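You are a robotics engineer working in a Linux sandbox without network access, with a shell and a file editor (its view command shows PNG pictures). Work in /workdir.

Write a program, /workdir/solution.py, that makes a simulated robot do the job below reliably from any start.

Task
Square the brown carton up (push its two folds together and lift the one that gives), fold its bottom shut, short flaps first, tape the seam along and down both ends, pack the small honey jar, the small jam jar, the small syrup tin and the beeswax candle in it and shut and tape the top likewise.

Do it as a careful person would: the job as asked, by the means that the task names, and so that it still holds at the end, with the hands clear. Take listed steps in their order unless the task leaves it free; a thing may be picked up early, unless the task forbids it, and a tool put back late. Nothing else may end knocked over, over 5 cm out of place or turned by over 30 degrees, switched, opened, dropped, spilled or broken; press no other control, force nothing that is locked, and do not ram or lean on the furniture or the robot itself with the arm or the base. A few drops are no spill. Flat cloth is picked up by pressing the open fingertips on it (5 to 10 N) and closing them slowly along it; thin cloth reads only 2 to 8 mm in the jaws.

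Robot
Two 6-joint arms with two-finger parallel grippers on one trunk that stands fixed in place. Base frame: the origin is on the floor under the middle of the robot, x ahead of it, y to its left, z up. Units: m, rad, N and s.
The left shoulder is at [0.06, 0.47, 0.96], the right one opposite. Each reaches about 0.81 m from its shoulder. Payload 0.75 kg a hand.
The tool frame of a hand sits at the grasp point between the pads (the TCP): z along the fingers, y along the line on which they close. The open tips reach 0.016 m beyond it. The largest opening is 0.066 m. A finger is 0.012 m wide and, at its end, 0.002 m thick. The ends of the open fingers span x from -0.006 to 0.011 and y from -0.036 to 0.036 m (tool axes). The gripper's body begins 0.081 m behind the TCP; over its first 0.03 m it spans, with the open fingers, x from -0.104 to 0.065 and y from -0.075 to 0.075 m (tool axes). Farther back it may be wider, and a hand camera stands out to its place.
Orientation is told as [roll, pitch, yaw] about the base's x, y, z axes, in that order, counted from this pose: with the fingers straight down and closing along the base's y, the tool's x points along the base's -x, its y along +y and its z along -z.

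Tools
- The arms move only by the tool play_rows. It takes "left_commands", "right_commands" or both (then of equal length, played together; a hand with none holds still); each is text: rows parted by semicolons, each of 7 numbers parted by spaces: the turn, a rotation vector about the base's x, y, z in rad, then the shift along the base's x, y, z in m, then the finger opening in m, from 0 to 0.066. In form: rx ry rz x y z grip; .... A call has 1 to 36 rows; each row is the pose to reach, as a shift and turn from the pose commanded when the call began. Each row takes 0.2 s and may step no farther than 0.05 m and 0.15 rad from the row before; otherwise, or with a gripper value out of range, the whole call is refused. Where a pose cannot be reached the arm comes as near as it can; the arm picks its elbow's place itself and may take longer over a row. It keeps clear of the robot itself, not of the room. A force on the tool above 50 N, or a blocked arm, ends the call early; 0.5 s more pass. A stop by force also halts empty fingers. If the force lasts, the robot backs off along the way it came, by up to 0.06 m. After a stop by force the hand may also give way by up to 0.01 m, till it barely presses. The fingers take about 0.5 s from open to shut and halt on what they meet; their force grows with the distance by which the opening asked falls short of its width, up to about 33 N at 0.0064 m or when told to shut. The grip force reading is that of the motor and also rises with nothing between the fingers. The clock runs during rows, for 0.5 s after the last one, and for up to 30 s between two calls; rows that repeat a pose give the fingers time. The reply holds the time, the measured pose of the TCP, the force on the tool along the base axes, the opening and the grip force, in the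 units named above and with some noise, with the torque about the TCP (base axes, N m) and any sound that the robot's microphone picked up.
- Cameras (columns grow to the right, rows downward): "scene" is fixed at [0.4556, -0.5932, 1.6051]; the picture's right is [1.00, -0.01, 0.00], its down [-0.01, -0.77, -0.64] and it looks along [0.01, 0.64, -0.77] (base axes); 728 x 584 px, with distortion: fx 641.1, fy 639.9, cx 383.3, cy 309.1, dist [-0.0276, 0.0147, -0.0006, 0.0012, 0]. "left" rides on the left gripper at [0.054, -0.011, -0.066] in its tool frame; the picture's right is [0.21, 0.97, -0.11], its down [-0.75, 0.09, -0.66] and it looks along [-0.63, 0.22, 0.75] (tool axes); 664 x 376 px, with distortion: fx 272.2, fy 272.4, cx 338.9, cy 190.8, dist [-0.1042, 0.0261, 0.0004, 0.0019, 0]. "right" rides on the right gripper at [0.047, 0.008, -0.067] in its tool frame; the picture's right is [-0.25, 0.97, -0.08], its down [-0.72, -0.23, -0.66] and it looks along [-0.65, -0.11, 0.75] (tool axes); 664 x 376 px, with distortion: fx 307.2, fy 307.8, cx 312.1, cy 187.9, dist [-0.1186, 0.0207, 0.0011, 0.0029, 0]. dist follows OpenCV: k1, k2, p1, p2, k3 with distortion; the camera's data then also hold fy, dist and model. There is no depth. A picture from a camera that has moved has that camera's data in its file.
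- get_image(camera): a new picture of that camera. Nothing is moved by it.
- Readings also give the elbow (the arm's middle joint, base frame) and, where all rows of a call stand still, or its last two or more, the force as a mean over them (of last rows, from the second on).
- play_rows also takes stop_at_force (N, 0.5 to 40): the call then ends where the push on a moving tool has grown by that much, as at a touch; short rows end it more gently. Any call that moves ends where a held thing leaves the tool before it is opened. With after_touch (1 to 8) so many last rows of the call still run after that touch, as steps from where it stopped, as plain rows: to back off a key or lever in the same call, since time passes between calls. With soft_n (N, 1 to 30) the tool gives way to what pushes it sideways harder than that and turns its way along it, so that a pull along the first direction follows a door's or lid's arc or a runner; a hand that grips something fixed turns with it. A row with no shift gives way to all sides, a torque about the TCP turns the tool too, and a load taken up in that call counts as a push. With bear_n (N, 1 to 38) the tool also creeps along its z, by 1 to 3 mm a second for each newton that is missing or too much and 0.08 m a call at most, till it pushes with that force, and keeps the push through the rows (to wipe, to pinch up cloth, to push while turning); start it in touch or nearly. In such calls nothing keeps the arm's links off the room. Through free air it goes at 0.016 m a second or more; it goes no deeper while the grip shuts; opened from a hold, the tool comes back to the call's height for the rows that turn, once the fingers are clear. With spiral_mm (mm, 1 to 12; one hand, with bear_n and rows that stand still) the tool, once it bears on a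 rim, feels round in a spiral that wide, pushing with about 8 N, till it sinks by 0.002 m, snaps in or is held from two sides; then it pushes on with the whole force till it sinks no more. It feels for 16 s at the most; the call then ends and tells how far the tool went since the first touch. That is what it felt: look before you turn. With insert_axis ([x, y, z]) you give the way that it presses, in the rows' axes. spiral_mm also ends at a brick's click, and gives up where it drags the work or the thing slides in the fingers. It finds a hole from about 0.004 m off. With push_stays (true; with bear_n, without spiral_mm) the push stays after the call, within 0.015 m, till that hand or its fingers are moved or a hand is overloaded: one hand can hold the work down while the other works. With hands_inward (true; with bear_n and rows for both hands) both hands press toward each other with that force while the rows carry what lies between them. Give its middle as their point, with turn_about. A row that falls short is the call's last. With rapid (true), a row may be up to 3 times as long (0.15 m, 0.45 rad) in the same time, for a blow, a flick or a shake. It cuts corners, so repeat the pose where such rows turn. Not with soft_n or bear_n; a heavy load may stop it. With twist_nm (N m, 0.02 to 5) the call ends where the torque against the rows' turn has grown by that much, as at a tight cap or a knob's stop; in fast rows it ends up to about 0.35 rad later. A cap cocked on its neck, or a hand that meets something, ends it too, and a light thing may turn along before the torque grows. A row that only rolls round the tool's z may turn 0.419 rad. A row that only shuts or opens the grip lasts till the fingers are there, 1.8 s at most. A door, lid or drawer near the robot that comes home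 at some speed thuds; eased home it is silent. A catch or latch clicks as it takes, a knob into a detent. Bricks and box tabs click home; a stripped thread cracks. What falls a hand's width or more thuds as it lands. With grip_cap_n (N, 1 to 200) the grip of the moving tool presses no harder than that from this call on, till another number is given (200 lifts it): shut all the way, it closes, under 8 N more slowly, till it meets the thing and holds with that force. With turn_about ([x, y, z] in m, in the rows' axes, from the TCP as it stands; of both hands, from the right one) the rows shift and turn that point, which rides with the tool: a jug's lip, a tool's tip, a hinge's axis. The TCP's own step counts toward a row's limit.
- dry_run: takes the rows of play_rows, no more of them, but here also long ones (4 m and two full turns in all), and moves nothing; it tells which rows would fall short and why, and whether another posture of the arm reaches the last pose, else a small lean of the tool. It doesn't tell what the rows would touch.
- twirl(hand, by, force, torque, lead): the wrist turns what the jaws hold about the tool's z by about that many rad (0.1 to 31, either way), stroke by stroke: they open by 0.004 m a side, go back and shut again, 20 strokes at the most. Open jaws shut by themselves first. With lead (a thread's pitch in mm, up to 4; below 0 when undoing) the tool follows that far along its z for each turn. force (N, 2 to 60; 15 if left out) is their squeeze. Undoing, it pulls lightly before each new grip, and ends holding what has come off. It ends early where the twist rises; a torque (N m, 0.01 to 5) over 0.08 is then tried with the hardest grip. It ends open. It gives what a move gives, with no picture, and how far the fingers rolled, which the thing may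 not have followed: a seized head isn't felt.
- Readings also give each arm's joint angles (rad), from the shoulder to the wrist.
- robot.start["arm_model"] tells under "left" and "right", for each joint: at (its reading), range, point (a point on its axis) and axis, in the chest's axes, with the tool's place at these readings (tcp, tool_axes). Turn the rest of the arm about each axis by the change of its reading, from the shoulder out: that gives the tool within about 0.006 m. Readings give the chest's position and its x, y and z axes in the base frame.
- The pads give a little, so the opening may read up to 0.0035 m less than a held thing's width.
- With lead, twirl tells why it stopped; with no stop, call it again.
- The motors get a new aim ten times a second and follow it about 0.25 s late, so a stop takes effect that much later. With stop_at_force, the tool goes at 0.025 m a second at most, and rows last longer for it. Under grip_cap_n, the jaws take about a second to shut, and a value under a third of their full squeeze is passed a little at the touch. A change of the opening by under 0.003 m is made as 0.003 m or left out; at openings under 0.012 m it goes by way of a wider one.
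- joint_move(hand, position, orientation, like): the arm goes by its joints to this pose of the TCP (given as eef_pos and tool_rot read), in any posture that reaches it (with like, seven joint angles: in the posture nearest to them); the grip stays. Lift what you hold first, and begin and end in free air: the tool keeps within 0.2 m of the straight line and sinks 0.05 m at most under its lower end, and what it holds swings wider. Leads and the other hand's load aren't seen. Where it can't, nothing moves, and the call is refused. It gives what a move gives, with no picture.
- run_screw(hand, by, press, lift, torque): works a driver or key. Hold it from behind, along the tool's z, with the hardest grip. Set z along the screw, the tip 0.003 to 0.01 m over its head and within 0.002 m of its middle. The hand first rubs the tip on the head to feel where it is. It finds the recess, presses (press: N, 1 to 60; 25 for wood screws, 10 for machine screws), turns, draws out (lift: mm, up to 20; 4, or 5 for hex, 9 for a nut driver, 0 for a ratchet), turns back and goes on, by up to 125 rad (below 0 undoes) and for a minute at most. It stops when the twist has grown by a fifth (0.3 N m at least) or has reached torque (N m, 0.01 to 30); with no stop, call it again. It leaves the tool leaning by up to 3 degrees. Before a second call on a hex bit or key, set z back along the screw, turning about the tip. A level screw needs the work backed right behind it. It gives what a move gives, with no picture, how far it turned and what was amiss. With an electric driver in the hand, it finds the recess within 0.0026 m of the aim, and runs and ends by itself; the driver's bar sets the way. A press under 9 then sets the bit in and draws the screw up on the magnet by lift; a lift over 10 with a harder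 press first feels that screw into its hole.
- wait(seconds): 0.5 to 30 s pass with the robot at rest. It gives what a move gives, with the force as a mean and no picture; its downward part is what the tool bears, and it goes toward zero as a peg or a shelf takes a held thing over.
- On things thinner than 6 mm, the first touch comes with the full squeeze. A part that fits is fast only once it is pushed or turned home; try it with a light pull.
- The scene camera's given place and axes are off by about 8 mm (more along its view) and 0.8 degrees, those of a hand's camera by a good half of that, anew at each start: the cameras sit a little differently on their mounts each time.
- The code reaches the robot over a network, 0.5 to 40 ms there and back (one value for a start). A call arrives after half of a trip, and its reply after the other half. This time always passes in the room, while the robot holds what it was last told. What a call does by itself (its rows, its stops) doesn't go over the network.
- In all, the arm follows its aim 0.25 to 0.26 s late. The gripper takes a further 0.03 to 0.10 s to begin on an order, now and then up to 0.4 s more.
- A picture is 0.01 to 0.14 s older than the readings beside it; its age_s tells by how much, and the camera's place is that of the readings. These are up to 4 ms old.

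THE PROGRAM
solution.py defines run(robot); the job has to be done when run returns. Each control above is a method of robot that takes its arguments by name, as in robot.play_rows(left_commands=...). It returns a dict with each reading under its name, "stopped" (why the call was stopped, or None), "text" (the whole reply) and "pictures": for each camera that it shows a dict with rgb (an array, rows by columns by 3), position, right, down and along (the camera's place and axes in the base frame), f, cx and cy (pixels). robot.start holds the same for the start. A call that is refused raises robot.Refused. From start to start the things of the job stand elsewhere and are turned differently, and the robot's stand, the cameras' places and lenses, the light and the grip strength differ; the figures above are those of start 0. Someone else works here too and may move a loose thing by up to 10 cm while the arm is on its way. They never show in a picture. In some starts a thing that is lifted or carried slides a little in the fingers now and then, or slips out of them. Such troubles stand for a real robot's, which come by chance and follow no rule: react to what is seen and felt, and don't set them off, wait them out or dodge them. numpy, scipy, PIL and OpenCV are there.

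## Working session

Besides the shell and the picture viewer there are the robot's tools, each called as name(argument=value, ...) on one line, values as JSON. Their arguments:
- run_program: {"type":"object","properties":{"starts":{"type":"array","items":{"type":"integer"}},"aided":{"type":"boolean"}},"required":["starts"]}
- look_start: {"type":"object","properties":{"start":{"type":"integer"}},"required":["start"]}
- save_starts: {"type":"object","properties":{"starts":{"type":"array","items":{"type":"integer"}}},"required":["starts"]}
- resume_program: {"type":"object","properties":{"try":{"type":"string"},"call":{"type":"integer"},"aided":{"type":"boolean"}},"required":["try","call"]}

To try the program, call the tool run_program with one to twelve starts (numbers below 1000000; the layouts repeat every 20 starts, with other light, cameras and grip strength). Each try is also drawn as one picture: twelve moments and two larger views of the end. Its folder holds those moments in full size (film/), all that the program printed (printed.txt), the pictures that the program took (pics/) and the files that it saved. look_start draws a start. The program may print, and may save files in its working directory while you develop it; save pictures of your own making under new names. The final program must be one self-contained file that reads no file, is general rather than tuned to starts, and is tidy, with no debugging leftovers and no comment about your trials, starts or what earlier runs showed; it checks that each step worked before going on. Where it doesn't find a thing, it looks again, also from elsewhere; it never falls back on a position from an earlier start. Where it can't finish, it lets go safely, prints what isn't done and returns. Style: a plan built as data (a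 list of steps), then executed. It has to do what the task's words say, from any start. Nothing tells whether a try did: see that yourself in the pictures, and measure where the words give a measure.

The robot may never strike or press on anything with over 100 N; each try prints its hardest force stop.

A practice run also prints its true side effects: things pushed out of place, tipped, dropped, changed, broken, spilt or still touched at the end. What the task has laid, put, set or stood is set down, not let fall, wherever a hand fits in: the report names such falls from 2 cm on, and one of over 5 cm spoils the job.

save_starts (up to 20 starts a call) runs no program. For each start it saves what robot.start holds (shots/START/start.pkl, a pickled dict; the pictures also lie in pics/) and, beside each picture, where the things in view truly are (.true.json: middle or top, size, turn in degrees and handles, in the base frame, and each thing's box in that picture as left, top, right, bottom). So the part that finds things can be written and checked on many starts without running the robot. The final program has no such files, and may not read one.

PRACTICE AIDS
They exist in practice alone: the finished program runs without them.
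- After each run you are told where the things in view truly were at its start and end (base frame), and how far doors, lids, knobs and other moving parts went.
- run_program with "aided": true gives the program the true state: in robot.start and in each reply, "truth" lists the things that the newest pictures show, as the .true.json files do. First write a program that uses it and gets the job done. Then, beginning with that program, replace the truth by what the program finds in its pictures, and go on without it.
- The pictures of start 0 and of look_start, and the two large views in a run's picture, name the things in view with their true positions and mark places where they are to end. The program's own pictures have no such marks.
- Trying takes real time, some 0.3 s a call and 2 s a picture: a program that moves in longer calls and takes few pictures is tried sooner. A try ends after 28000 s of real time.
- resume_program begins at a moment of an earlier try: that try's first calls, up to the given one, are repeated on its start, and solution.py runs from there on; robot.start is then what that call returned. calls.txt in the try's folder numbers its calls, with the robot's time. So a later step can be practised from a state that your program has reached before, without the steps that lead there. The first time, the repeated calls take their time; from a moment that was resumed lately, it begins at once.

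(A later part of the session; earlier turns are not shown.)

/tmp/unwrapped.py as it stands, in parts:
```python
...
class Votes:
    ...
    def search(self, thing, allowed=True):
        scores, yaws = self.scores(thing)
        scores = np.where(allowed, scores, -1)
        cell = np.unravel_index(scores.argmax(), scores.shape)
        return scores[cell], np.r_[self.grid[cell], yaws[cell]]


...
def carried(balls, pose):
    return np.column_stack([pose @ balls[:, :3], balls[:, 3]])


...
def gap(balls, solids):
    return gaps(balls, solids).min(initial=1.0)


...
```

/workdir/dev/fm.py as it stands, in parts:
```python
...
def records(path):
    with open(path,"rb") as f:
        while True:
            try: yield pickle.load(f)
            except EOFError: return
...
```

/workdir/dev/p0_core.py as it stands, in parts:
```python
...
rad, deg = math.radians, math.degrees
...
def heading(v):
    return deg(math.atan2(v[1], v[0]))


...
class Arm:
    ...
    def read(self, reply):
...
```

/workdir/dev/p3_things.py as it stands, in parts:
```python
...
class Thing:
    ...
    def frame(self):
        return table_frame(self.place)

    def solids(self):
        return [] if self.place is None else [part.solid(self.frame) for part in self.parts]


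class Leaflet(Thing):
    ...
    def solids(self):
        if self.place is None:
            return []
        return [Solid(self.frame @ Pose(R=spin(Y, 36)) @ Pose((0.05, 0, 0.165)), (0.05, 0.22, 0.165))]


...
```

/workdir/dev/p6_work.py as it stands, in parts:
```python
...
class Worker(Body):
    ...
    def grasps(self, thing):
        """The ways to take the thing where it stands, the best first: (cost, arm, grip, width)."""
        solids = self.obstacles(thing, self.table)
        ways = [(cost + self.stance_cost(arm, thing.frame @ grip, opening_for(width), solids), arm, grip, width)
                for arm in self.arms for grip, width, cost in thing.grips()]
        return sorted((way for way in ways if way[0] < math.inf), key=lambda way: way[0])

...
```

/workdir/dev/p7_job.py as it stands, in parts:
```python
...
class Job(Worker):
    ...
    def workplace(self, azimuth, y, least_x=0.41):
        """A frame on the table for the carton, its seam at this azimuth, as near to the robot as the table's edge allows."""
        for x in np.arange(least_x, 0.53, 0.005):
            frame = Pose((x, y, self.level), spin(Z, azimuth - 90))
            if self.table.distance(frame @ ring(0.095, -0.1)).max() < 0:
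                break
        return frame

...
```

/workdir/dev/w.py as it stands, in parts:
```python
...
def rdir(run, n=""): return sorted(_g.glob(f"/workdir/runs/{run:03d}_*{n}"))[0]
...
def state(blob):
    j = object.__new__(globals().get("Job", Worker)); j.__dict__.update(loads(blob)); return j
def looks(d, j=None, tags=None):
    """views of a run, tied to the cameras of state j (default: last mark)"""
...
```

run_program(starts=[813,815,820,822,824,826,827,829,832,834])

```text
start 813: the program ran to its end; ended at 994 s after 463 calls; force stops 0; side effects: none; picture: runs/118_start813/film.png
truly, at the start (base frame, m): brown carton middle [0.444, 0.042, 0.735], turned -107.0 degrees; small honey jar middle [0.374, -0.336, 0.767], turned 171.0 degrees; brown carton inside top [0.402, 0.055, 0.821], turned -107.0 degrees; small jam jar middle [0.673, -0.358, 0.764], turned -95.0 degrees; small syrup tin middle [0.667, 0.221, 0.768], turned -142.0 degrees; beeswax candle middle [0.449, 0.247, 0.763], turned 96.0 degrees; brown carton back bottom flap middle [0.305, -0.094, 0.745], turned to 0.0 degrees (shut 90.0, open 0.0); brown carton back wall middle [0.395, -0.121, 0.745], turned to 178.0 degrees (shut 90.0, open 0.0); brown carton left bottom flap middle [0.368, 0.101, 0.742], turned to 0.0 degrees (shut 90.0, open 0.0); brown carton back top flap middle [0.485, -0.148, 0.745], turned to 0.0 degrees (shut 90.0, open 0.0); brown carton front bottom flap middle [0.355, 0.069, 0.735], turned to 0.0 degrees (shut 90.0, open 0.0); brown carton left wall middle [0.455, 0.075, 0.742], turned to 2.0 degrees (shut 90.0, open 0.0); brown carton left top flap middle [0.541, 0.049, 0.742], turned to 0.0 degrees (shut 90.0, open 0.0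); brown carton front top flap middle [0.534, 0.014, 0.735], turned to 0.0 degrees (shut 90.0, open 0.0)
truly, at the end (base frame, m): brown carton middle [0.438, -0.016, 0.785], turned -49.0 degrees; red tape gun middle [0.495, -0.505, 0.762], turned -42.0 degrees; brown carton right top flap middle [0.425, -0.135, 0.832], turned to 90.0 degrees (shut 90.0, open 0.0); brown carton back top flap middle [0.343, -0.106, 0.836], turned to 90.2 degrees (shut 90.0, open 0.0); brown carton back wall middle [0.311, -0.134, 0.785], turned to 91.7 degrees (shut 90.0, open 0.0); brown carton right wall middle [0.455, -0.166, 0.785], turned to 88.3 degrees (shut 90.0, open 0.0)
truly, parts that move: brown carton back bottom flap turns from 90 (shut) to 0 (open) degrees: 0 at the start, -1.9 to 90.3 on the way, 90 at the end; brown carton back wall turns from 90 (shut) to 0 (open) degrees: 178 at the start, 83.8 to 178 on the way, 91.7 at the end; brown carton left bottom flap turns from 90 (shut) to 0 (open) degrees: 0 at the start, 0 to 150.2 on the way, 89.7 at the end; brown carton back top flap turns from 90 (shut) to 0 (open) degrees: 0 at the start, -12.1 to 90.3 on the way, 90.2 at the end; brown carton front bottom flap turns from 90 (shut) to 0 (open) degrees: 0 at the start, -0.6 to 90.3 on the way, 90 at the end; brown carton left wall turns from 90 (shut) to 0 (open) degrees: 2 at the start, 2 to 96.2 on the way, 88.3 at the end; brown carton left top flap turns from 90 (shut) to 0 (open) degrees: 0 at the start, 0 to 148.2 on the way, 90 at the end; brown carton front top flap turns from 90 (shut) to 0 (open) degrees: 0 at the start, -11.1 to 90.3 on the way, 90.3 at the end
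reached clear

start 815: the program ran to its end; ended at 1357 s after 635 calls; force stops 0; side effects: none; picture: runs/118_start815/film.png
truly, at the start (base frame, m): brown carton middle [0.446, -0.018, 0.733], turned -98.0 degrees; small honey jar middle [0.365, -0.369, 0.765], turned -106.0 degrees; brown carton inside top [0.402, -0.012, 0.82], turned -98.0 degrees; small jam jar middle [0.65, 0.203, 0.762], turned -90.0 degrees; small syrup tin middle [0.668, -0.295, 0.767], turned -20.0 degrees; beeswax candle middle [0.512, 0.196, 0.761], turned -111.0 degrees; brown carton left bottom flap middle [0.362, 0.03, 0.74], turned to 0.0 degrees (shut 90.0, open 0.0); brown carton front bottom flap middle [0.353, -0.005, 0.733], turned to 0.0 degrees (shut 90.0, open 0.0); brown carton left wall middle [0.451, 0.016, 0.74], turned to 2.0 degrees (shut 90.0, open 0.0); brown carton back bottom flap middle [0.328, -0.173, 0.743], turned to 0.0 degrees (shut 90.0, open 0.0); brown carton right bottom flap middle [0.327, -0.208, 0.736], turned to -0.0 degrees (shut 90.0, open 0.0); brown carton back wall middle [0.421, -0.186, 0.743], turned to 178.0 degrees (shut 90.0, open 0.0); brown carton right wall middle [0.416, -0.221, 0.736], turned to 2.0 degrees (shut 90.0, open 0.0); brown carton left top flap middle [0.54, 0.003, 0.74], turned to 0.0 degrees (shut 90.0, open 0.0); brown carton back top flap middle [0.514, -0.2, 0.743], turned to 0.0 degrees (shut 90.0, open 0.0); brown carton front top flap middle [0.539, -0.032, 0.733], turned to 0.0 degrees (shut 90.0, open 0.0)
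truly, at the end (base frame, m): brown carton middle [0.471, -0.005, 0.784], turned -47.0 degrees; brown carton back wall middle [0.348, -0.128, 0.784], turned to 92.3 degrees (shut 90.0, open 0.0); brown carton back top flap middle [0.38, -0.099, 0.834], turned to 90.2 degrees (shut 90.0, open 0.0); brown carton right top flap middle [0.462, -0.126, 0.83], turned to 90.0 degrees (shut 90.0, open 0.0); red tape gun middle [0.577, -0.519, 0.76], turned -39.0 degrees; brown carton right wall middle [0.493, -0.156, 0.784], turned to 87.7 degrees (shut 90.0, open 0.0)
truly, parts that move: brown carton left bottom flap turns from 90 (shut) to 0 (open) degrees: 0 at the start, 0 to 139.6 on the way, 89.7 at the end; brown carton front bottom flap turns from 90 (shut) to 0 (open) degrees: 0 at the start, -0.7 to 90.3 on the way, 90 at the end; brown carton left wall turns from 90 (shut) to 0 (open) degrees: 2 at the start, 2 to 95.9 on the way, 87.7 at the end; brown carton back bottom flap turns from 90 (shut) to 0 (open) degrees: 0 at the start, -1.3 to 90.3 on the way, 90 at the end; brown carton right bottom flap turns from 90 (shut) to 0 (open) degrees: -0 at the start, -0 to 97.2 on the way, 89.7 at the end; brown carton back wall turns from 90 (shut) to 0 (open) degrees: 178 at the start, 84.1 to 178 on the way, 92.3 at the end; brown carton right wall turns from 90 (shut) to 0 (open) degrees: 2 at the start, 2 to 95.9 on the way, 87.7 at the end; brown carton left top flap turns from 90 (shut) to 0 (open) degrees: 0 at the start, 0 to 148.4 on the way, 90 at the end
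Could not tape the bottom: the tape has gaps
Could not tape the bottom: the tape has gaps
reached clear

start 820: the program ran to its end; ended at 1033 s after 478 calls; force stops 0; side effects: none; picture: runs/118_start820/film.png
truly, at the start (base frame, m): brown carton middle [0.456, 0.081, 0.743], turned -80.0 degrees; small honey jar middle [0.403, 0.283, 0.775], turned 103.0 degrees; brown carton inside top [0.412, 0.073, 0.829], turned -80.0 degrees; small jam jar middle [0.425, -0.256, 0.772], turned 124.0 degrees; small syrup tin middle [0.517, 0.371, 0.776], turned 4.0 degrees; beeswax candle middle [0.571, -0.24, 0.769], turned -100.0 degrees; brown carton back bottom flap middle [0.392, -0.102, 0.753], turned to 0.0 degrees (shut 90.0, open 0.0); brown carton right bottom flap middle [0.402, -0.136, 0.746], turned to -0.0 degrees (shut 90.0, open 0.0); brown carton back wall middle [0.485, -0.087, 0.753], turned to 178.0 degrees (shut 90.0, open 0.0); brown carton right wall middle [0.491, -0.121, 0.746], turned to 2.0 degrees (shut 90.0, open 0.0); brown carton front bottom flap middle [0.364, 0.065, 0.743], turned to 0.0 degrees (shut 90.0, open 0.0); brown carton left bottom flap middle [0.362, 0.101, 0.75], turned to 0.0 degrees (shut 90.0, open 0.0); brown carton left wall middle [0.451, 0.116, 0.75], turned to 2.0 degrees (shut 90.0, open 0.0); brown carton back top flap middle [0.577, -0.071, 0.753], turned to 0.0 degrees (shut 90.0, open 0.0); brown carton right top flap middle [0.579, -0.106, 0.746], turned to -0.0 degrees (shut 90.0, open 0.0); brown carton front top flap middle [0.549, 0.097, 0.743], turned to 0.0 degrees (shut 90.0, open 0.0)
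truly, at the end (base frame, m): brown carton middle [0.473, -0.011, 0.793], turned -45.0 degrees; brown carton back wall middle [0.353, -0.136, 0.793], turned to 91.0 degrees (shut 90.0, open 0.0); brown carton back top flap middle [0.383, -0.105, 0.844], turned to 90.2 degrees (shut 90.0, open 0.0); brown carton right top flap middle [0.469, -0.129, 0.84], turned to 90.0 degrees (shut 90.0, open 0.0); brown carton right wall middle [0.5, -0.159, 0.793], turned to 89.0 degrees (shut 90.0, open 0.0)
truly, parts that move: brown carton back bottom flap turns from 90 (shut) to 0 (open) degrees: 0 at the start, -0.9 to 90.3 on the way, 90 at the end; brown carton right bottom flap turns from 90 (shut) to 0 (open) degrees: -0 at the start, -0 to 100.7 on the way, 89.7 at the end; brown carton back wall turns from 90 (shut) to 0 (open) degrees: 178 at the start, 85.3 to 178 on the way, 91 at the end; brown carton right wall turns from 90 (shut) to 0 (open) degrees: 2 at the start, 2 to 94.7 on the way, 89 at the end; brown carton front bottom flap turns from 90 (shut) to 0 (open) degrees: 0 at the start, 0 to 90.3 on the way, 90 at the end; brown carton left bottom flap turns from 90 (shut) to 0 (open) degrees: 0 at the start, 0 to 140.8 on the way, 89.7 at the end; brown carton left wall turns from 90 (shut) to 0 (open) degrees: 2 at the start, 2 to 94.7 on the way, 89 at the end; brown carton back top flap turns from 90 (shut) to 0 (open) degrees: 0 at the start, -10.8 to 90.3 on the way, 90.2 at the end
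reached clear

start 822: the program ran to its end; ended at 956 s after 449 calls; force stops 0; side effects: none; picture: runs/118_start822/film.png
truly, at the start (base frame, m): small honey jar middle [0.534, 0.169, 0.765], turned -66.0 degrees; brown carton inside top [0.365, 0.038, 0.819], turned -103.0 degrees; small jam jar middle [0.449, -0.395, 0.762], turned 15.0 degrees; small syrup tin middle [0.36, 0.229, 0.766], turned 24.0 degrees; beeswax candle middle [0.287, -0.338, 0.759], turned -17.0 degrees; brown carton back wall middle [0.37, -0.137, 0.742], turned to 178.0 degrees (shut 90.0, open 0.0); brown carton back bottom flap middle [0.279, -0.116, 0.742], turned to 0.0 degrees (shut 90.0, open 0.0); brown carton right wall middle [0.362, -0.172, 0.735], turned to 2.0 degrees (shut 90.0, open 0.0); brown carton right bottom flap middle [0.274, -0.151, 0.735], turned to -0.0 degrees (shut 90.0, open 0.0); brown carton back top flap middle [0.461, -0.159, 0.742], turned to 0.0 degrees (shut 90.0, open 0.0); brown carton right top flap middle [0.449, -0.192, 0.735], turned to -0.0 degrees (shut 90.0, open 0.0); brown carton front bottom flap middle [0.317, 0.05, 0.732], turned to 0.0 degrees (shut 90.0, open 0.0); brown carton left wall middle [0.417, 0.062, 0.739], turned to 2.0 degrees (shut 90.0, open 0.0); brown carton left bottom flap middle [0.329, 0.083, 0.739], turned to 0.0 degrees (shut 90.0, open 0.0); brown carton front top flap middle [0.5, 0.007, 0.732], turned to 0.0 degrees (shut 90.0, open 0.0); brown carton left top flap middle [0.504, 0.042, 0.739], turned to 0.0 degrees (shut 90.0, open 0.0)
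truly, at the end (base frame, m): brown carton middle [0.419, -0.022, 0.783], turned -53.0 degrees; red tape gun middle [0.369, -0.529, 0.76], turned -56.0 degrees; brown carton right top flap middle [0.398, -0.139, 0.83], turned to 90.0 degrees (shut 90.0, open 0.0); brown carton right wall middle [0.425, -0.173, 0.783], turned to 88.9 degrees (shut 90.0, open 0.0); brown carton back top flap middle [0.317, -0.104, 0.834], turned to 90.2 degrees (shut 90.0, open 0.0); brown carton back wall middle [0.283, -0.13, 0.783], turned to 91.2 degrees (shut 90.0, open 0.0)
truly, parts that move: brown carton back wall turns from 90 (shut) to 0 (open) degrees: 178 at the start, 84.1 to 178 on the way, 91.2 at the end; brown carton back bottom flap turns from 90 (shut) to 0 (open) degrees: 0 at the start, -1.1 to 90.3 on the way, 90 at the end; brown carton right wall turns from 90 (shut) to 0 (open) degrees: 2 at the start, 2 to 95.9 on the way, 88.9 at the end; brown carton right bottom flap turns from 90 (shut) to 0 (open) degrees: -0 at the start, -0 to 97.6 on the way, 89.7 at the end; brown carton back top flap turns from 90 (shut) to 0 (open) degrees: 0 at the start, -11.1 to 90.3 on the way, 90.2 at the end; brown carton right top flap turns from 90 (shut) to 0 (open) degrees: -0 at the start, -0 to 99.2 on the way, 90 at the end; brown carton front bottom flap turns from 90 (shut) to 0 (open) degrees: 0 at the start, -0.7 to 90.3 on the way, 90 at the end; brown carton left wall turns from 90 (shut) to 0 (open) degrees: 2 at the start, 2 to 95.9 on the way, 88.8 at the end
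reached clear

start 824: the program ran to its end; ended at 1055 s after 508 calls; force stops 1, the hardest at 50 N; side effects: none; picture: runs/118_start824/film.png
truly, at the start (base frame, m): brown carton middle [0.47, 0.139, 0.745], turned -92.0 degrees; small honey jar middle [0.519, -0.234, 0.778], turned -9.0 degrees; brown carton inside top [0.426, 0.141, 0.832], turned -92.0 degrees; small jam jar middle [0.287, 0.295, 0.775], turned -81.0 degrees; small syrup tin middle [0.471, 0.381, 0.779], turned 126.0 degrees; beeswax candle middle [0.35, -0.257, 0.773], turned 48.0 degrees; brown carton back bottom flap middle [0.37, -0.027, 0.755], turned to 0.0 degrees (shut 90.0, open 0.0); brown carton right bottom flap middle [0.372, -0.062, 0.748], turned to -0.0 degrees (shut 90.0, open 0.0); brown carton back wall middle [0.464, -0.031, 0.755], turned to 178.0 degrees (shut 90.0, open 0.0); brown carton right wall middle [0.462, -0.066, 0.748], turned to 2.0 degrees (shut 90.0, open 0.0); brown carton front bottom flap middle [0.376, 0.143, 0.745], turned to 0.0 degrees (shut 90.0, open 0.0); brown carton left bottom flap middle [0.382, 0.178, 0.752], turned to 0.0 degrees (shut 90.0, open 0.0); brown carton left wall middle [0.472, 0.174, 0.752], turned to 2.0 degrees (shut 90.0, open 0.0); brown carton back top flap middle [0.557, -0.034, 0.755], turned to 0.0 degrees (shut 90.0, open 0.0); brown carton right top flap middle [0.552, -0.069, 0.748], turned to -0.0 degrees (shut 90.0, open 0.0); brown carton left top flap middle [0.561, 0.171, 0.752], turned to 0.0 degrees (shut 90.0, open 0.0)
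truly, at the end (base frame, m): brown carton middle [0.474, -0.01, 0.796], turned -49.0 degrees; red tape gun middle [0.475, -0.408, 0.773], turned 21.0 degrees; brown carton back wall middle [0.347, -0.128, 0.796], turned to 91.8 degrees (shut 90.0, open 0.0); brown carton back top flap middle [0.379, -0.1, 0.847], turned to 90.2 degrees (shut 90.0, open 0.0); brown carton right top flap middle [0.461, -0.129, 0.843], turned to 90.0 degrees (shut 90.0, open 0.0); brown carton right wall middle [0.49, -0.161, 0.796], turned to 88.2 degrees (shut 90.0, open 0.0)
truly, parts that move: brown carton back bottom flap turns from 90 (shut) to 0 (open) degrees: 0 at the start, -1.6 to 90.3 on the way, 90 at the end; brown carton right bottom flap turns from 90 (shut) to 0 (open) degrees: -0 at the start, -0 to 95.8 on the way, 89.7 at the end; brown carton back wall turns from 90 (shut) to 0 (open) degrees: 178 at the start, 85.7 to 178 on the way, 91.8 at the end; brown carton right wall turns from 90 (shut) to 0 (open) degrees: 2 at the start, 2 to 94.3 on the way, 88.2 at the end; brown carton front bottom flap turns from 90 (shut) to 0 (open) degrees: 0 at the start, -1.5 to 90.3 on the way, 90 at the end; brown carton left bottom flap turns from 90 (shut) to 0 (open) degrees: 0 at the start, 0 to 126.4 on the way, 89.7 at the end; brown carton left wall turns from 90 (shut) to 0 (open) degrees: 2 at the start, 2 to 94.3 on the way, 88.2 at the end; brown carton back top flap turns from 90 (shut) to 0 (open) degrees: 0 at the start, -11.5 to 90.3 on the way, 90.2 at the end
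Could not square the carton up: the move was stopped in row 6 (left hand): the force on the tool passed its limit at 50 N (the readings are from after the stop); the commanded pose is now the measured one
reached clear

start 826: the program ran to its end; ended at 916 s after 457 calls; force stops 0; side effects: small syrup tin was let fall 5 cm into its place; picture: runs/118_start826/film.png
truly, at the start (base frame, m): brown carton middle [0.445, 0.125, 0.74], turned -86.0 degrees; small honey jar middle [0.679, -0.189, 0.773], turned 143.0 degrees; brown carton inside top [0.4, 0.122, 0.827], turned -86.0 degrees; small jam jar middle [0.532, -0.221, 0.77], turned 24.0 degrees; small syrup tin middle [0.412, 0.323, 0.774], turned 88.0 degrees; beeswax candle middle [0.334, 0.426, 0.768], turned -19.0 degrees; brown carton back bottom flap middle [0.363, -0.051, 0.75], turned to 0.0 degrees (shut 90.0, open 0.0); brown carton right bottom flap middle [0.369, -0.086, 0.743], turned to -0.0 degrees (shut 90.0, open 0.0); brown carton back wall middle [0.457, -0.045, 0.75], turned to 178.0 degrees (shut 90.0, open 0.0); brown carton right wall middle [0.459, -0.08, 0.743], turned to 2.0 degrees (shut 90.0, open 0.0); brown carton left bottom flap middle [0.352, 0.153, 0.747], turned to 0.0 degrees (shut 90.0, open 0.0); brown carton left wall middle [0.442, 0.16, 0.747], turned to 2.0 degrees (shut 90.0, open 0.0); brown carton front bottom flap middle [0.351, 0.118, 0.74], turned to 0.0 degrees (shut 90.0, open 0.0); brown carton back top flap middle [0.55, -0.038, 0.75], turned to 0.0 degrees (shut 90.0, open 0.0); brown carton right top flap middle [0.549, -0.073, 0.743], turned to -0.0 degrees (shut 90.0, open 0.0); brown carton left top flap middle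 [0.532, 0.166, 0.747], turned to 0.0 degrees (shut 90.0, open 0.0)
truly, at the end (base frame, m): brown carton middle [0.498, 0.06, 0.791], turned -90.0 degrees; small syrup tin middle [0.332, 0.319, 0.757], turned 92.0 degrees; beeswax candle middle [0.334, 0.426, 0.768], turned -19.0 degrees; brown carton left top flap middle [0.411, 0.182, 0.881], turned to 0.0 degrees (shut 90.0, open 0.0); brown carton left wall middle [0.411, 0.182, 0.791], turned to 90.1 degrees (shut 90.0, open 0.0); brown carton back top flap middle [0.316, 0.06, 0.884], turned to -11.0 degrees (shut 90.0, open 0.0); brown carton right top flap middle [0.412, -0.062, 0.881], turned to 0.0 degrees (shut 90.0, open 0.0); red tape gun middle [0.588, -0.348, 0.768], turned -24.0 degrees; brown carton left bottom flap middle [0.411, 0.139, 0.744], turned to 89.9 degrees (shut 90.0, open 0.0)
truly, parts that move: brown carton back bottom flap turns from 90 (shut) to 0 (open) degrees: 0 at the start, -1.6 to 90.3 on the way, 90.2 at the end; brown carton right bottom flap turns from 90 (shut) to 0 (open) degrees: -0 at the start, -0 to 102.3 on the way, 89.9 at the end; brown carton back wall turns from 90 (shut) to 0 (open) degrees: 178 at the start, 82.7 to 178 on the way, 89.9 at the end; brown carton right wall turns from 90 (shut) to 0 (open) degrees: 2 at the start, 2 to 97.3 on the way, 90.1 at the end; brown carton left bottom flap turns from 90 (shut) to 0 (open) degrees: 0 at the start, 0 to 149 on the way, 89.9 at the end; brown carton left wall turns from 90 (shut) to 0 (open) degrees: 2 at the start, 2 to 97.3 on the way, 90.1 at the end; brown carton front bottom flap turns from 90 (shut) to 0 (open) degrees: 0 at the start, 0 to 90.3 on the way, 90.1 at the end; brown carton back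 top flap turns from 90 (shut) to 0 (open) degrees: 0 at the start, -11 to 1.6 on the way, -11 at the end
Could not pack the honey jar: the move was stopped in row 2 (right hand): the held thing left the tool; the commanded pose is now the measured one
Could not pack the syrup tin: the move was stopped in row 4 (left hand): the held thing left the tool; the commanded pose is now the measured one
Could not pack the syrup tin: the fingers do not get hold of the syrup tin
Could not pack the syrup tin: the fingers do not get hold of the syrup tin
Could not pack the syrup tin: the fingers do not get hold of the syrup tin
Could not pack the syrup tin: the fingers do not get hold of the syrup tin
NOT DONE pack:c:2

start 827: the program ran to its end; ended at 944 s after 448 calls; force stops 0; side effects: none; picture: runs/118_start827/film.png
truly, at the start (base frame, m): small honey jar middle [0.351, 0.247, 0.775], turned -174.0 degrees; brown carton inside top [0.392, 0.017, 0.829], turned -102.0 degrees; small jam jar middle [0.483, 0.26, 0.772], turned 170.0 degrees; small syrup tin middle [0.303, -0.389, 0.776], turned 125.0 degrees; beeswax candle middle [0.565, -0.293, 0.77], turned 32.0 degrees; brown carton back wall middle [0.4, -0.158, 0.752], turned to 178.0 degrees (shut 90.0, open 0.0); brown carton back bottom flap middle [0.308, -0.139, 0.752], turned to 0.0 degrees (shut 90.0, open 0.0); brown carton right bottom flap middle [0.305, -0.174, 0.746], turned to -0.0 degrees (shut 90.0, open 0.0); brown carton back top flap middle [0.492, -0.178, 0.752], turned to 0.0 degrees (shut 90.0, open 0.0); brown carton left bottom flap middle [0.354, 0.061, 0.75], turned to 0.0 degrees (shut 90.0, open 0.0); brown carton front bottom flap middle [0.343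, 0.027, 0.743], turned to 0.0 degrees (shut 90.0, open 0.0); brown carton front top flap middle [0.527, -0.011, 0.743], turned to 0.0 degrees (shut 90.0, open 0.0); brown carton left wall middle [0.442, 0.042, 0.75], turned to 2.0 degrees (shut 90.0, open 0.0); brown carton left top flap middle [0.53, 0.024, 0.75], turned to 0.0 degrees (shut 90.0, open 0.0); red tape gun middle [0.522, -0.478, 0.77], turned -63.0 degrees
truly, at the end (base frame, m): brown carton middle [0.473, -0.008, 0.793], turned -44.0 degrees; red tape gun middle [0.519, -0.48, 0.77], turned -62.0 degrees; brown carton back wall middle [0.356, -0.137, 0.793], turned to 91.7 degrees (shut 90.0, open 0.0); brown carton back top flap middle [0.386, -0.106, 0.844], turned to 90.2 degrees (shut 90.0, open 0.0); brown carton right top flap middle [0.471, -0.128, 0.84], turned to 90.0 degrees (shut 90.0, open 0.0); brown carton right wall middle [0.503, -0.157, 0.793], turned to 88.3 degrees (shut 90.0, open 0.0)
truly, parts that move: brown carton back wall turns from 90 (shut) to 0 (open) degrees: 178 at the start, 83.4 to 178 on the way, 91.7 at the end; brown carton back bottom flap turns from 90 (shut) to 0 (open) degrees: 0 at the start, -1.4 to 90.3 on the way, 90 at the end; brown carton right bottom flap turns from 90 (shut) to 0 (open) degrees: -0 at the start, -0 to 98.9 on the way, 89.7 at the end; brown carton back top flap turns from 90 (shut) to 0 (open) degrees: 0 at the start, -11.5 to 90.3 on the way, 90.2 at the end; brown carton left bottom flap turns from 90 (shut) to 0 (open) degrees: 0 at the start, 0 to 133.6 on the way, 89.7 at the end; brown carton front bottom flap turns from 90 (shut) to 0 (open) degrees: 0 at the start, -1.5 to 90.3 on the way, 90 at the end; brown carton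 front top flap turns from 90 (shut) to 0 (open) degrees: 0 at the start, -12.7 to 90.3 on the way, 90.3 at the end; brown carton left wall turns from 90 (shut) to 0 (open) degrees: 2 at the start, 2 to 96.6 on the way, 88.3 at the end
reached clear

start 829: the program ran to its end; ended at 964 s after 455 calls; force stops 0; side effects: none; picture: runs/118_start829/film.png
truly, at the start (base frame, m): brown carton middle [0.429, 0.01, 0.743], turned -112.0 degrees; small honey jar middle [0.387, 0.233, 0.775], turned -74.0 degrees; brown carton inside top [0.387, 0.027, 0.829], turned -112.0 degrees; small jam jar middle [0.466, 0.24, 0.772], turned -72.0 degrees; small syrup tin middle [0.367, -0.34, 0.776], turned -41.0 degrees; beeswax candle middle [0.488, -0.382, 0.771], turned 66.0 degrees; brown carton left bottom flap middle [0.359, 0.077, 0.749], turned to 0.0 degrees (shut 90.0, open 0.0); brown carton back wall middle [0.364, -0.147, 0.752], turned to 178.0 degrees (shut 90.0, open 0.0); brown carton back bottom flap middle [0.277, -0.111, 0.752], turned to 0.0 degrees (shut 90.0, open 0.0); brown carton front bottom flap middle [0.342, 0.046, 0.743], turned to 0.0 degrees (shut 90.0, open 0.0); brown carton left wall middle [0.442, 0.042, 0.749], turned to 2.0 degrees (shut 90.0, open 0.0); brown carton back top flap middle [0.451, -0.183, 0.752], turned to 0.0 degrees (shut 90.0, open 0.0); brown carton left top flap middle [0.525, 0.008, 0.749], turned to 0.0 degrees (shut 90.0, open 0.0); brown carton front top flap middle [0.515, -0.026, 0.743], turned to 0.0 degrees (shut 90.0, open 0.0)
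truly, at the end (base frame, m): brown carton middle [0.415, -0.018, 0.793], turned -52.0 degrees; red tape gun middle [0.478, -0.541, 0.77], turned -56.0 degrees; brown carton right top flap middle [0.394, -0.134, 0.84], turned to 90.0 degrees (shut 90.0, open 0.0); brown carton right wall middle [0.421, -0.168, 0.793], turned to 89.4 degrees (shut 90.0, open 0.0); brown carton back top flap middle [0.312, -0.099, 0.844], turned to 90.2 degrees (shut 90.0, open 0.0); brown carton back wall middle [0.278, -0.125, 0.793], turned to 90.6 degrees (shut 90.0, open 0.0)
truly, parts that move: brown carton left bottom flap turns from 90 (shut) to 0 (open) degrees: 0 at the start, 0 to 149 on the way, 89.7 at the end; brown carton back wall turns from 90 (shut) to 0 (open) degrees: 178 at the start, 84.7 to 178 on the way, 90.6 at the end; brown carton back bottom flap turns from 90 (shut) to 0 (open) degrees: 0 at the start, -1.7 to 90.3 on the way, 90 at the end; brown carton front bottom flap turns from 90 (shut) to 0 (open) degrees: 0 at the start, -0.7 to 90.3 on the way, 90 at the end; brown carton left wall turns from 90 (shut) to 0 (open) degrees: 2 at the start, 2 to 95.3 on the way, 89.4 at the end; brown carton back top flap turns from 90 (shut) to 0 (open) degrees: 0 at the start, -10.9 to 90.3 on the way, 90.2 at the end; brown carton left top flap turns from 90 (shut) to 0 (open) degrees: 0 at the start, 0 to 149.5 on the way, 90 at the end; brown carton front top flap turns from 90 (shut) to 0 (open) degrees: 0 at the start, -12.1 to 90.3 on the way, 90.3 at the end
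reached clear

start 832: the program ran to its end; ended at 719 s after 357 calls; force stops 0; side effects: none; picture: runs/118_start832/film.png
truly, at the start (base frame, m): brown carton middle [0.47, -0.013, 0.735], turned -87.0 degrees; small honey jar middle [0.598, 0.182, 0.767], turned -10.0 degrees; brown carton inside top [0.426, -0.016, 0.822], turned -87.0 degrees; small jam jar middle [0.678, -0.378, 0.764], turned 4.0 degrees; small syrup tin middle [0.472, -0.345, 0.769], turned -77.0 degrees; beeswax candle middle [0.684, 0.157, 0.763], turned -61.0 degrees; brown carton back bottom flap middle [0.387, -0.189, 0.745], turned to 0.0 degrees (shut 90.0, open 0.0); brown carton back wall middle [0.48, -0.183, 0.745], turned to 178.0 degrees (shut 90.0, open 0.0); brown carton front bottom flap middle [0.377, -0.019, 0.735], turned to 0.0 degrees (shut 90.0, open 0.0); brown carton left bottom flap middle [0.378, 0.016, 0.742], turned to 0.0 degrees (shut 90.0, open 0.0); brown carton left wall middle [0.468, 0.022, 0.742], turned to 2.0 degrees (shut 90.0, open 0.0); brown carton back top flap middle [0.574, -0.177, 0.745], turned to 0.0 degrees (shut 90.0, open 0.0); brown carton front top flap middle [0.564, -0.008, 0.735], turned to 0.0 degrees (shut 90.0, open 0.0); brown carton left top flap middle [0.558, 0.027, 0.742], turned to 0.0 degrees (shut 90.0, open 0.0)
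truly, at the end (base frame, m): brown carton middle [0.548, -0.088, 0.786], turned -92.0 degrees; small honey jar middle [0.51, -0.163, 0.775], turned -10.0 degrees; brown carton inside top [0.462, -0.085, 0.741], turned -92.0 degrees; small jam jar middle [0.424, -0.141, 0.772], turned -88.0 degrees; small syrup tin middle [0.493, -0.089, 0.772], turned 178.0 degrees; beeswax candle middle [0.678, 0.093, 0.763], turned -61.0 degrees; brown carton right top flap middle [0.457, -0.209, 0.876], turned to 0.0 degrees (shut 90.0, open 0.0); brown carton right wall middle [0.457, -0.209, 0.786], turned to 87.8 degrees (shut 90.0, open 0.0); brown carton back top flap middle [0.366, -0.087, 0.879], turned to -11.5 degrees (shut 90.0, open 0.0); red tape gun middle [0.599, -0.523, 0.762], turned 53.0 degrees; brown carton right bottom flap middle [0.457, -0.166, 0.739], turned to 89.9 degrees (shut 90.0, open 0.0); brown carton back wall middle [0.375, -0.087, 0.786], turned to 92.2 degrees (shut 90.0, open 0.0)
truly, parts that move: brown carton back bottom flap turns from 90 (shut) to 0 (open) degrees: 0 at the start, -1.3 to 90.3 on the way, 90.2 at the end; brown carton back wall turns from 90 (shut) to 0 (open) degrees: 178 at the start, 84.3 to 178 on the way, 92.2 at the end; brown carton front bottom flap turns from 90 (shut) to 0 (open) degrees: 0 at the start, -1.5 to 90.3 on the way, 90.2 at the end; brown carton left bottom flap turns from 90 (shut) to 0 (open) degrees: 0 at the start, 0 to 148.7 on the way, 89.9 at the end; brown carton left wall turns from 90 (shut) to 0 (open) degrees: 2 at the start, 2 to 95.7 on the way, 87.8 at the end; brown carton back top flap turns from 90 (shut) to 0 (open) degrees: 0 at the start, -11.5 to 1.6 on the way, -11.5 at the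 end; brown carton front top flap turns from 90 (shut) to 0 (open) degrees: 0 at the start, -8.6 to 1.4 on the way, -8.6 at the end; brown carton left top flap turns from 90 (shut) to 0 (open) degrees: 0 at the start, 0 to 0 on the way, 0 at the end
Could not pack the candle: there is no room to set the candle aside
Could not pack the candle: there is no room to set the candle aside
Could not pack the candle: there is no room to set the candle aside
Could not pack the candle: there is no room to set the candle aside
Could not pack the candle: there is no room to set the candle aside
NOT DONE pack:d:3

start 834: the program ran to its end; ended at 953 s after 445 calls; force stops 0; side effects: none; picture: runs/118_start834/film.png
truly, at the start (base frame, m): small honey jar middle [0.278, 0.257, 0.768], turned 31.0 degrees; brown carton inside top [0.383, 0.105, 0.823], turned -103.0 degrees; small jam jar middle [0.535, -0.313, 0.765], turned -167.0 degrees; small syrup tin middle [0.387, 0.31, 0.77], turned -9.0 degrees; beeswax candle middle [0.296, -0.29, 0.763], turned 106.0 degrees; brown carton back wall middle [0.388, -0.07, 0.746], turned to 178.0 degrees (shut 90.0, open 0.0); brown carton back bottom flap middle [0.297, -0.049, 0.746], turned to 0.0 degrees (shut 90.0, open 0.0); brown carton back top flap middle [0.479, -0.092, 0.746], turned to 0.0 degrees (shut 90.0, open 0.0); brown carton left bottom flap middle [0.347, 0.15, 0.743], turned to 0.0 degrees (shut 90.0, open 0.0); brown carton front bottom flap middle [0.335, 0.117, 0.736], turned to 0.0 degrees (shut 90.0, open 0.0); brown carton left wall middle [0.435, 0.129, 0.743], turned to 2.0 degrees (shut 90.0, open 0.0); brown carton front top flap middle [0.518, 0.074, 0.736], turned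 to 0.0 degrees (shut 90.0, open 0.0); brown carton left top flap middle [0.522, 0.109, 0.743], turned to 0.0 degrees (shut 90.0, open 0.0); carton leaflet middle [0.717, 0.044, 0.867], turned -87.0 degrees; red tape gun middle [0.425, -0.421, 0.763], turned -2.0 degrees
truly, at the end (base frame, m): brown carton middle [0.475, -0.003, 0.786], turned -47.0 degrees; red tape gun middle [0.423, -0.421, 0.763], turned -4.0 degrees; brown carton back wall middle [0.35, -0.123, 0.786], turned to 90.6 degrees (shut 90.0, open 0.0); brown carton back top flap middle [0.381, -0.093, 0.837], turned to 90.2 degrees (shut 90.0, open 0.0); brown carton right top flap middle [0.466, -0.12, 0.833], turned to 90.0 degrees (shut 90.0, open 0.0); brown carton right wall middle [0.496, -0.151, 0.786], turned to 89.4 degrees (shut 90.0, open 0.0)
truly, parts that move: brown carton back wall turns from 90 (shut) to 0 (open) degrees: 178 at the start, 76.2 to 178 on the way, 90.6 at the end; brown carton back bottom flap turns from 90 (shut) to 0 (open) degrees: 0 at the start, -2 to 90.3 on the way, 90 at the end; brown carton back top flap turns from 90 (shut) to 0 (open) degrees: 0 at the start, -10.8 to 90.3 on the way, 90.2 at the end; brown carton left bottom flap turns from 90 (shut) to 0 (open) degrees: 0 at the start, 0 to 149.3 on the way, 89.7 at the end; brown carton front bottom flap turns from 90 (shut) to 0 (open) degrees: 0 at the start, -0.6 to 90.3 on the way, 90 at the end; brown carton left wall turns from 90 (shut) to 0 (open) degrees: 2 at the start, 2 to 103.8 on the way, 89.4 at the end; brown carton front top flap turns from 90 (shut) to 0 (open) degrees: 0 at the start, -13.3 to 90.3 on the way, 90.3 at the end; brown carton left top flap turns from 90 (shut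) to 0 (open) degrees: 0 at the start, 0 to 149.7 on the way, 90 at the end
reached clear
```

```bash
cd /workdir; sed -n '/MARK pack:b:1/,$p' runs/118_start826/notes.txt | cut -c1-130 | grep -v "^fit\|^easiest\|^track" | head -24; echo; sed -n '/MARK flare/,/MARK pack:a/p' runs/118_start826/notes.txt | cut -c1-130 | grep -v "^fit\|^easiest\|^track"; echo; sed -n '/MARK pack:c:2/,$p' runs/118_start832/notes.txt | cut -c1-150 | grep -v "^fit\|^easiest\|^track" | head -8; echo; grep -B4 "TROUBLE" runs/118_start824/notes.txt | cut -c1-110; echo; grep "^tape \|snap" runs/118_start815/notes.txt
```

```text
MARK pack:b:1 call 309 t=630.1
carry:1712 L(2,126,28) e(4,5,-1) F(-6,12,1) R(2,-127,25) e(4,-5,-3) F(-7,-11,2) 
carry:1714 L(-1,127,24) e(1,5,-4) F(8,1,-6) R(2,-127,24) e(5,-6,-4) F(-6,-12,2) 
again 2 True syrup tin 1.32
picked syrup tin left w0.035 score 1.32 33.4
TEXT 327 stopped in row 4 (left hand): the held thing left the tool; the commanded pose is now the measured one
TROUBLE pack the syrup tin [2121, 1225, 235, 273, 2279, 1203] the move was stopped in row 4 (left hand): the held thing left the t
again 3 True syrup tin 0.93
again 2 True syrup tin 1.01
again 2 True syrup tin 0.84
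again 2 True syrup tin 0.94
again 2 True syrup tin 0.90
again 2 True syrup tin 0.94
again 2 True syrup tin 0.95
TROUBLE pack the syrup tin [2118, 2322] the fingers do not get hold of the syrup tin
again 2 True syrup tin 0.98
again 2 True syrup tin 0.93
again 2 True syrup tin 0.92
again 2 True syrup tin 0.96
again 2 True syrup tin 0.81
again 2 True syrup tin 0.96
TROUBLE pack the syrup tin [2118, 2322] the fingers do not get hold of the syrup tin
again 2 True syrup tin 0.96
again 2 True syrup tin 0.80

MARK flare call 232 t=500.9
carry:1712 L(1,128,23) e(1,0,-1) F(-6,5,3) R(-1,-127,22) e(-1,0,-3) F(-8,-4,3) 
carry:1714 L(-1,129,24) e(-1,1,0) F(-7,5,3) R(-1,-128,22) e(-1,0,-3) F(8,3,-7) 
again 2 True honey jar 0.98
again 2 True honey jar 0.97
TEXT 251 stopped in row 2 (right hand): the held thing left the tool; the commanded pose is now the measured one
TROUBLE pack the honey jar [2118, 2322, 1405, 1415, 235, 273, 2279, 1203] the move was stopped in row 2 (right hand): the held thi
TEXT 252 stopped in row 1 (right hand): the held thing left the tool; the commanded pose is now the measured one
again 3 True honey jar 1.00
again 2 True honey jar 1.03
picked honey jar right w0.051 score 1.03 33.3
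put honey jar (0,1,7)
MARK put call 283 t=579.0
MARK pack:a:0 call 289 t=586.8

MARK pack:c:2 call 314 t=646.5
again 2 True candle 1.05
TROUBLE pack the candle [2116, 1476, 2322, 1377, 1476] there is no room to set the candle aside
TROUBLE pack the candle [2116, 1476, 2322, 1377, 1476] there is no room to set the candle aside
TROUBLE pack the candle [2116, 1476, 2322, 1377, 1476] there is no room to set the candle aside
TROUBLE pack the candle [2116, 1476, 2322, 1377, 1476] there is no room to set the candle aside
TROUBLE pack the candle [2116, 1476, 2322, 1377, 1476] there is no room to set the candle aside

put honey jar (-1,0,1)
again 2 True syrup tin 1.02
picked syrup tin left w0.036 score 1.02 0.0
TEXT 79 stopped in row 6 (left hand): the force on the tool passed its limit at 50 N (the readings are from af
TROUBLE square the carton up [1595, 1619, 1477, 1481, 1429, 235, 273, 2279, 1203] the move was stopped in row 

TEXT 194 heard: snap
tape #######################.. aim 0.0047
TEXT 261 heard: snap
tape #######################.. aim 0.0042
TEXT 326 heard: snap
tape ######################### aim 0.0033
TEXT 615 heard: rip, snap, rip
TEXT 618 heard: snap
tape ######################### aim 0.0046
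```

```bash
cd /workdir/dev; python3 - <<'E'
import re
s=open('p6_work.py').read()
for n in ('take','emptied','find_again','stance_cost','grasps','pick','heave','put','release','seek','set_down'):
    m=re.search(r'    def '+n+r'\(.*?(?=\n    def |\n    # ---|\Z)',s,re.S); print(m.group(0))
E
grep -n "self.spots" p6_work.py | head -3 | cut -c1-200
```

```text
    def take(self, reply):
        super().take(reply)
        for arm in self.emptied():
            raise Trouble(f"the {self.held[arm][0].name} has left the fingers")

    def emptied(self):
        """The hands that have lost what they held."""
        return [arm for arm, (_, _, width) in self.held.items() if arm.width < width / 2]

    def find_again(self, thing, views, radius):
        """Looks for the thing round where it was last known; of the yaws at which it looks alike, it keeps the nearest."""
        reach = radius + max(np.abs(points[:, :2]).max() for _, _, points in thing.probes)
        screens = self.leaflet.solids() + (self.carton.solids() if self.carton else [])
        known, period = thing.place, rad(thing.yaws.stop)
        is_there = self.find([thing], Votes(views, self.level, screens, known[:2] - reach, known[:2] + reach))
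        thing.place[3] += period * round((known[3] - thing.place[3]) / period)
        return is_there

    def stance_cost(self, arm, pose, opening, solids):
        """How awkward it is to bring the hand to this pose along its fingers."""
        slack = min(ease(arm, pose), ease(arm, backed(pose, 0.08)))
        if slack < 0.05:
            return math.inf
        balls = np.vstack([arm_balls(arm, arm.joints(backed(pose, back)), opening) for back in (0, 0.02, 0.05)])
        nearest = gap(balls, solids)
        if nearest < -0.002:
            return math.inf
        return max(0, 0.012 - nearest) * 80 + max(0, 0.4 - slack) + max(0, arm.strain(arm.joints(pose)) - 7.5) * 0.5

    def grasps(self, thing):
        """The ways to take the thing where it stands, the best first: (cost, arm, grip, width)."""
        solids = self.obstacles(thing, self.table)
        ways = [(cost + self.stance_cost(arm, thing.frame @ grip, opening_for(width), solids), arm, grip, width)
                for arm in self.arms for grip, width, cost in thing.grips()]
        return sorted((way for way in ways if way[0] < math.inf), key=lambda way: way[0])

    def pick(self, thing, choose):
        """Takes the thing in the way that choose() gives as (arm, grip, width, ...), having looked at it once more."""
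        for _ in range(6):
            choice = choose()
            arm, grip, width = choice[:3]
            opening, expected = opening_for(width), thing.frame @ grip
            vantages = (expected @ vantage for vantage in thing.vantages)
            self.travel(arm, next(vantage for vantage in vantages if ease(arm, vantage) > 0.04), opening)
            if not self.find_again(thing, self.look(arm, "scene"), 0.08):
                self.seek(thing, arm)
                continue
            grip = min((grip for grip, _, _ in thing.grips()), key=lambda grip: norm((thing.frame @ grip).R - expected.R))
            pose = thing.frame @ grip
            if (norm(pose.p - expected.p) > 0.025
                    or self.stance_cost(arm, pose, opening, self.obstacles(thing, self.table)) == math.inf):
                continue
            self.travel(arm, backed(pose, 0.05))
            self.settle({arm: backed(pose, 0.05)}, 0.003, 1)
            self.go({arm: [backed(arm.goal, -0.05)] * 2 + [0.0] * 4}, step=0.015)
            if abs(arm.width - width + 0.001) < 0.007:
                break
            self.go({arm: [opening] * 3 + [backed(pose, 0.08)]}, step=0.015)
        else:
            raise Trouble(f"the fingers do not get hold of the {thing.name}")
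        hand = thing.frame.inv() @ arm.pose
        askew = 0 if thing.is_round else (heading(hand.R[:, 1]) + 45) % 90 - 45
        closing = hand.R[:, 1]
        held = Pose(hand.p + closing * (closing @ (grip.p - hand.p)), spin(Z, -askew) @ hand.R).inv()
        self.held[arm], thing.place = (thing, held, width), None
        thing.home = thing.home if thing.is_astray else pose @ held
        arm.bulk, arm.load = carried(thing.balls, held), (thing.weight, TIP @ held @ thing.balls[:, :3].mean(axis=0))
        self.heave(arm)
        return choice

    def heave(self, arm):
        """Lifts the hand a little. Where the stretched arm proves too weak for that, it draws the thing in over the table."""
        def room(pose):
            return min(gap(arm_balls(arm, arm.joints(pose), arm.width), self.obstacles(self.table)), 0.008)

        pose, bearable = arm.pose, math.inf
        for _ in range(8):
            self.go({arm: [pose + Z * 0.03]})
            if arm.pose.p[2] < pose.p[2] + 0.018:
                bearable = max(arm.strain(arm.q) - 1, 8.3)
            if arm.strain(arm.q) < bearable:
                return
            inward = unit((arm.shoulder - pose.p) * (1, 1, 0)) * 0.02
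            pose = max((pose + spin(Z, turn) @ inward for turn in (0, 30, -30, 60, -60, 90, -90)), key=room)

    def put(self, arm, frame):
        """Lowers the held thing from above the frame till it stands."""
        thing, held, _ = self.held[arm]
        above = frame @ held.inv() + Z * 0.018
        self.go({arm: [above] * 2}, step=0.012)
        self.settle({arm: above}, 0.003, 1)
        self.go({arm: [arm.pressing(arm.goal + Z * -0.018, Z * -(thing.weight + 2))] * 2}, step=0.005)
        standing = arm.pose @ held; note("put", thing.name, ints((standing.p - frame.p) * 1000))
        if standing.p[2] > frame.p[2] + 0.025:
            raise Trouble(f"something is under the {thing.name}")
        thing.place, thing.is_astray = np.r_[standing.p[:2], frame.p[2], rad(heading(standing.R[:, 0]))], False
        self.empty(arm)

    def release(self, arm):
        self.go({arm: [(arm.pose, min(arm.width + 0.011, OPEN))] * 3 + [arm.pose + Z * 0.05]}, step=0.012)

    def seek(self, thing, arm):
        """Looks for a thing that has left its place, from more and more places."""
        views = self.look("scene")
        places = sorted(HIGH_LOOKS, key=lambda place: norm(mirrored(arm, *place).p - thing.place[:3]))
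        for count, place in enumerate(places):
            self.travel(arm, mirrored(arm, *place), OPEN)
            views += self.look(arm)
            if count and self.find_again(thing, views, 0.06 + 0.04 * count):
                return
        raise Trouble(f"the {thing.name} is not to be seen")

    def set_down(self, arm, frame):
        self.travel(arm, frame @ self.held[arm][1].inv() + Z * 0.025)
        self.put(arm, frame)
        self.release(arm)

44:        self.level, self.spots = TABLE_GUESS, None
124:        self.table, self.spots = find_table(votes, self.flat.frame)
318:            points = self.spots[:, None] + thing.balls[:, :3] @ R.T
```

```bash
cd /workdir; for n in 194 261 326; do grep -B13 "TEXT $n heard" runs/118_start815/notes.txt | cut -c1-100 | sed 's/TEXT [0-9]* heard: //; s/roll //; s/lay_tape:[0-9]* \(L[^R]*\).*/\1/' | tr '\n' ' '; echo; done; echo; grep -B13 "heard: snap" runs/118_start820/notes.txt | cut -c1-100 | sed 's/TEXT [0-9]* heard: //; s/roll //; s/lay_tape:[0-9]* \(L[^R]*\).*/\1/' | tr '\n' ' '; echo; grep -n "def grips" -B1 -A14 dev/p3_things.py | cut -c1-170 | head -24; cat > /tmp/g.py <<'E'
exec(open("/workdir/dev/w.py").read())
d=rdir(118,"832"); r=list(records(d+"/looks.pkl"))[-1]; j=state(r["state"]); it=j.items[3]; print(it.place,j.carton.place,j.leaflet.place,[j.workplace(90,y).p[0] for y in (-.15,-.09,0,.09)])
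for y in (-0.15,-0.12,-0.09,0.0,0.09):
    j.carton.place=np.r_[j.workplace(90,y).p,0]; G=j.grasps(it); print(y,len(G),[(round(c,1),a.name[0],int(heading((it.frame@g).R[:,2])),int(deg(math.acos(-g.R[2,2])))) for c,a,g,w in G[:6]])
c=j.carton; j.carton=None; G=j.grasps(it); print("no carton",len(G),[(round(c,1),a.name[0],int(heading((it.frame@g).R[:,2])),int(deg(math.acos(-g.R[2,2])))) for c,a,g,w in G[:6]])
print(gap(carried(it.balls,it.frame),j.leaflet.solids()))
E
python3 /tmp/g.py
```

```text
rip, rip, rip, rip (3,93,10) F(-8,-7,3)  g-0 (4,120,10) F(-9,-7,4)  g-0 (7,150,-7) F(3,3,0)  g-0 L(31,-11,57) e(-5,-19,61) F(-1,-28,35)  (7,130,-8) F(11,14,-9)  g-0 (7,128,-8) F(10,14,-8)  g-0 rip (5,125,-8) F(9,14,-7)  g-1 (6,124,-22) F(1,6,0)  g-1 (6,124,-40) F(2,6,0)  g-1 (7,163,-56) F(7,7,-9)  g-3 (7,175,-37) F(12,10,-8)  g-3 snap 
rip, rip, rip, rip (3,95,10) F(-7,-6,4)  g-0 (2,120,10) F(-7,-7,3)  g-0 (8,149,-7) F(2,2,0)  g-0 L(31,-13,57) e(-5,-19,61) F(0,-24,33)  (6,130,-8) F(11,14,-8)  g-0 (6,129,-8) F(11,13,-8)  g-0 (6,126,-10) F(9,14,-8)  g-1 (7,125,-22) F(2,5,-1)  g-1 (6,127,-52) F(-3,-1,0)  g-3 (6,127,-51) F(-11,-6,-2)  g-5 (6,159,-50) F(9,7,-10)  g-5 (8,175,-36) F(10,9,-6)  g-5 snap 
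(2,96,9) F(-9,-6,4)  g-0 rip (3,121,10) F(-8,-7,3)  g-0 (6,148,-7) F(3,2,0)  g-0 L(32,-11,58) e(-4,-20,61) F(0,-29,32)  (6,129,-8) F(12,13,-8)  g-0 (5,128,-8) F(11,13,-9)  g-0 (5,125,-9) F(11,13,-6)  g-1 rip (5,123,-21) F(2,7,0)  g-1 (6,123,-40) F(2,6,-1)  g-1 (6,160,-49) F(9,9,-10)  g-1 (7,176,-37) F(11,10,-6)  g-1 snap 

rip (3,119,11) F(-7,-7,4)  g-0 (7,148,-5) F(2,2,0)  g-0 L(33,-12,54) e(-4,-17,58) F(0,-26,31)  (6,132,-7) F(10,15,-8)  g-0 rip (6,132,-7) F(8,15,-8)  g-0 rip (6,132,-23) F(1,7,1)  g-0 rip (5,131,-42) F(1,6,0)  g-0 (7,158,-48) F(7,7,-9)  g-0 (7,174,-37) F(10,10,-8)  g-0 snap -- rip (4,114,12) F(-5,-6,6)  g-0 (8,148,-6) F(2,2,0)  g-0 L(32,-15,54) e(-3,-24,55) F(-2,-22,25)  (5,133,-8) F(8,14,-11)  g-0 rip (3,132,-9) F(6,11,-8)  g-0 rip (6,132,-23) F(-5,0,0)  g-0 rip (5,132,-43) F(0,7,1)  g-0 (6,158,-48) F(9,9,-11)  g-0 (6,175,-36) F(9,8,-10)  g-0 snap 
117-
118:    def grips(self):
119-        """Ways to hold it: the fingertips' pose in its frame, its width there, and a cost."""
120-        turns = range(0, 360, 15 if self.is_round else 90)
121-        return [(Pose(Z * (self.rim.high - 0.01), aim(turn, tilt, roll)) @ TIP, self.parts[0].size[0 if turn % 180 else -1],
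122-                 abs(tilt - 15) / 100 + roll / 1000 + 0.1 * (turn % 180 and not self.is_round))
123-                for turn in turns for tilt in (5, 15, 22, 30, 42) for roll in (0, 180)]
124-
125-
126-class Gun(Thing):
127-    """The tape gun; x runs from the handle to the nose, z is up as it lies."""
128-
129-    weight, vantages = 4.4, [Pose((tilt / 700, 0, -0.08), spin(Y, tilt)) for tilt in (28, 21, 14, 0)]
130-    is_round = False
131-    handle, roller, plate = vec(-0.05, -0.0168, 0.029), vec(0.1415, -0.0505, 0.029), vec(0.1, -0.03, 0)
132-    balls = vec(*((x, -0.0168, 0.029, 0.018) for x in np.linspace(-0.14, -0.04, 5)), *np.c_[ring(0.027, 0.029, 0.037, 0.0095, 6), [0.03] * 6],
--
143-
144:    def grips(self):
145-        """Jaws that stand askew turn it as they shut, which is the less welcome once it has been used."""
146-        return [(Pose(self.handle, aim(turn, 0, 180)) @ TIP, 0.022, abs(turn) / (5 if self.home else 20)) for turn in (0, 6, -6, 11, -11)]
147-
148-    def rolling(self, y, z, lean):
149-        """Its frame, nose down, when the roller's axis is at (y, z) and the handle leads along y by the lean."""
[0.675 0.095 0.733 0.   ] [ 0.457 -0.09   0.732 -0.036] [ 0.794 -0.192  0.732 -0.157] [np.float64(0.44), np.float64(0.445), np.float64(0.45), np.float64(0.455)]
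-0.15 0 []
-0.12 0 []
-0.09 0 []
0.0 0 []
0.09 0 []
no carton 0 []
0.14781938929752744
```

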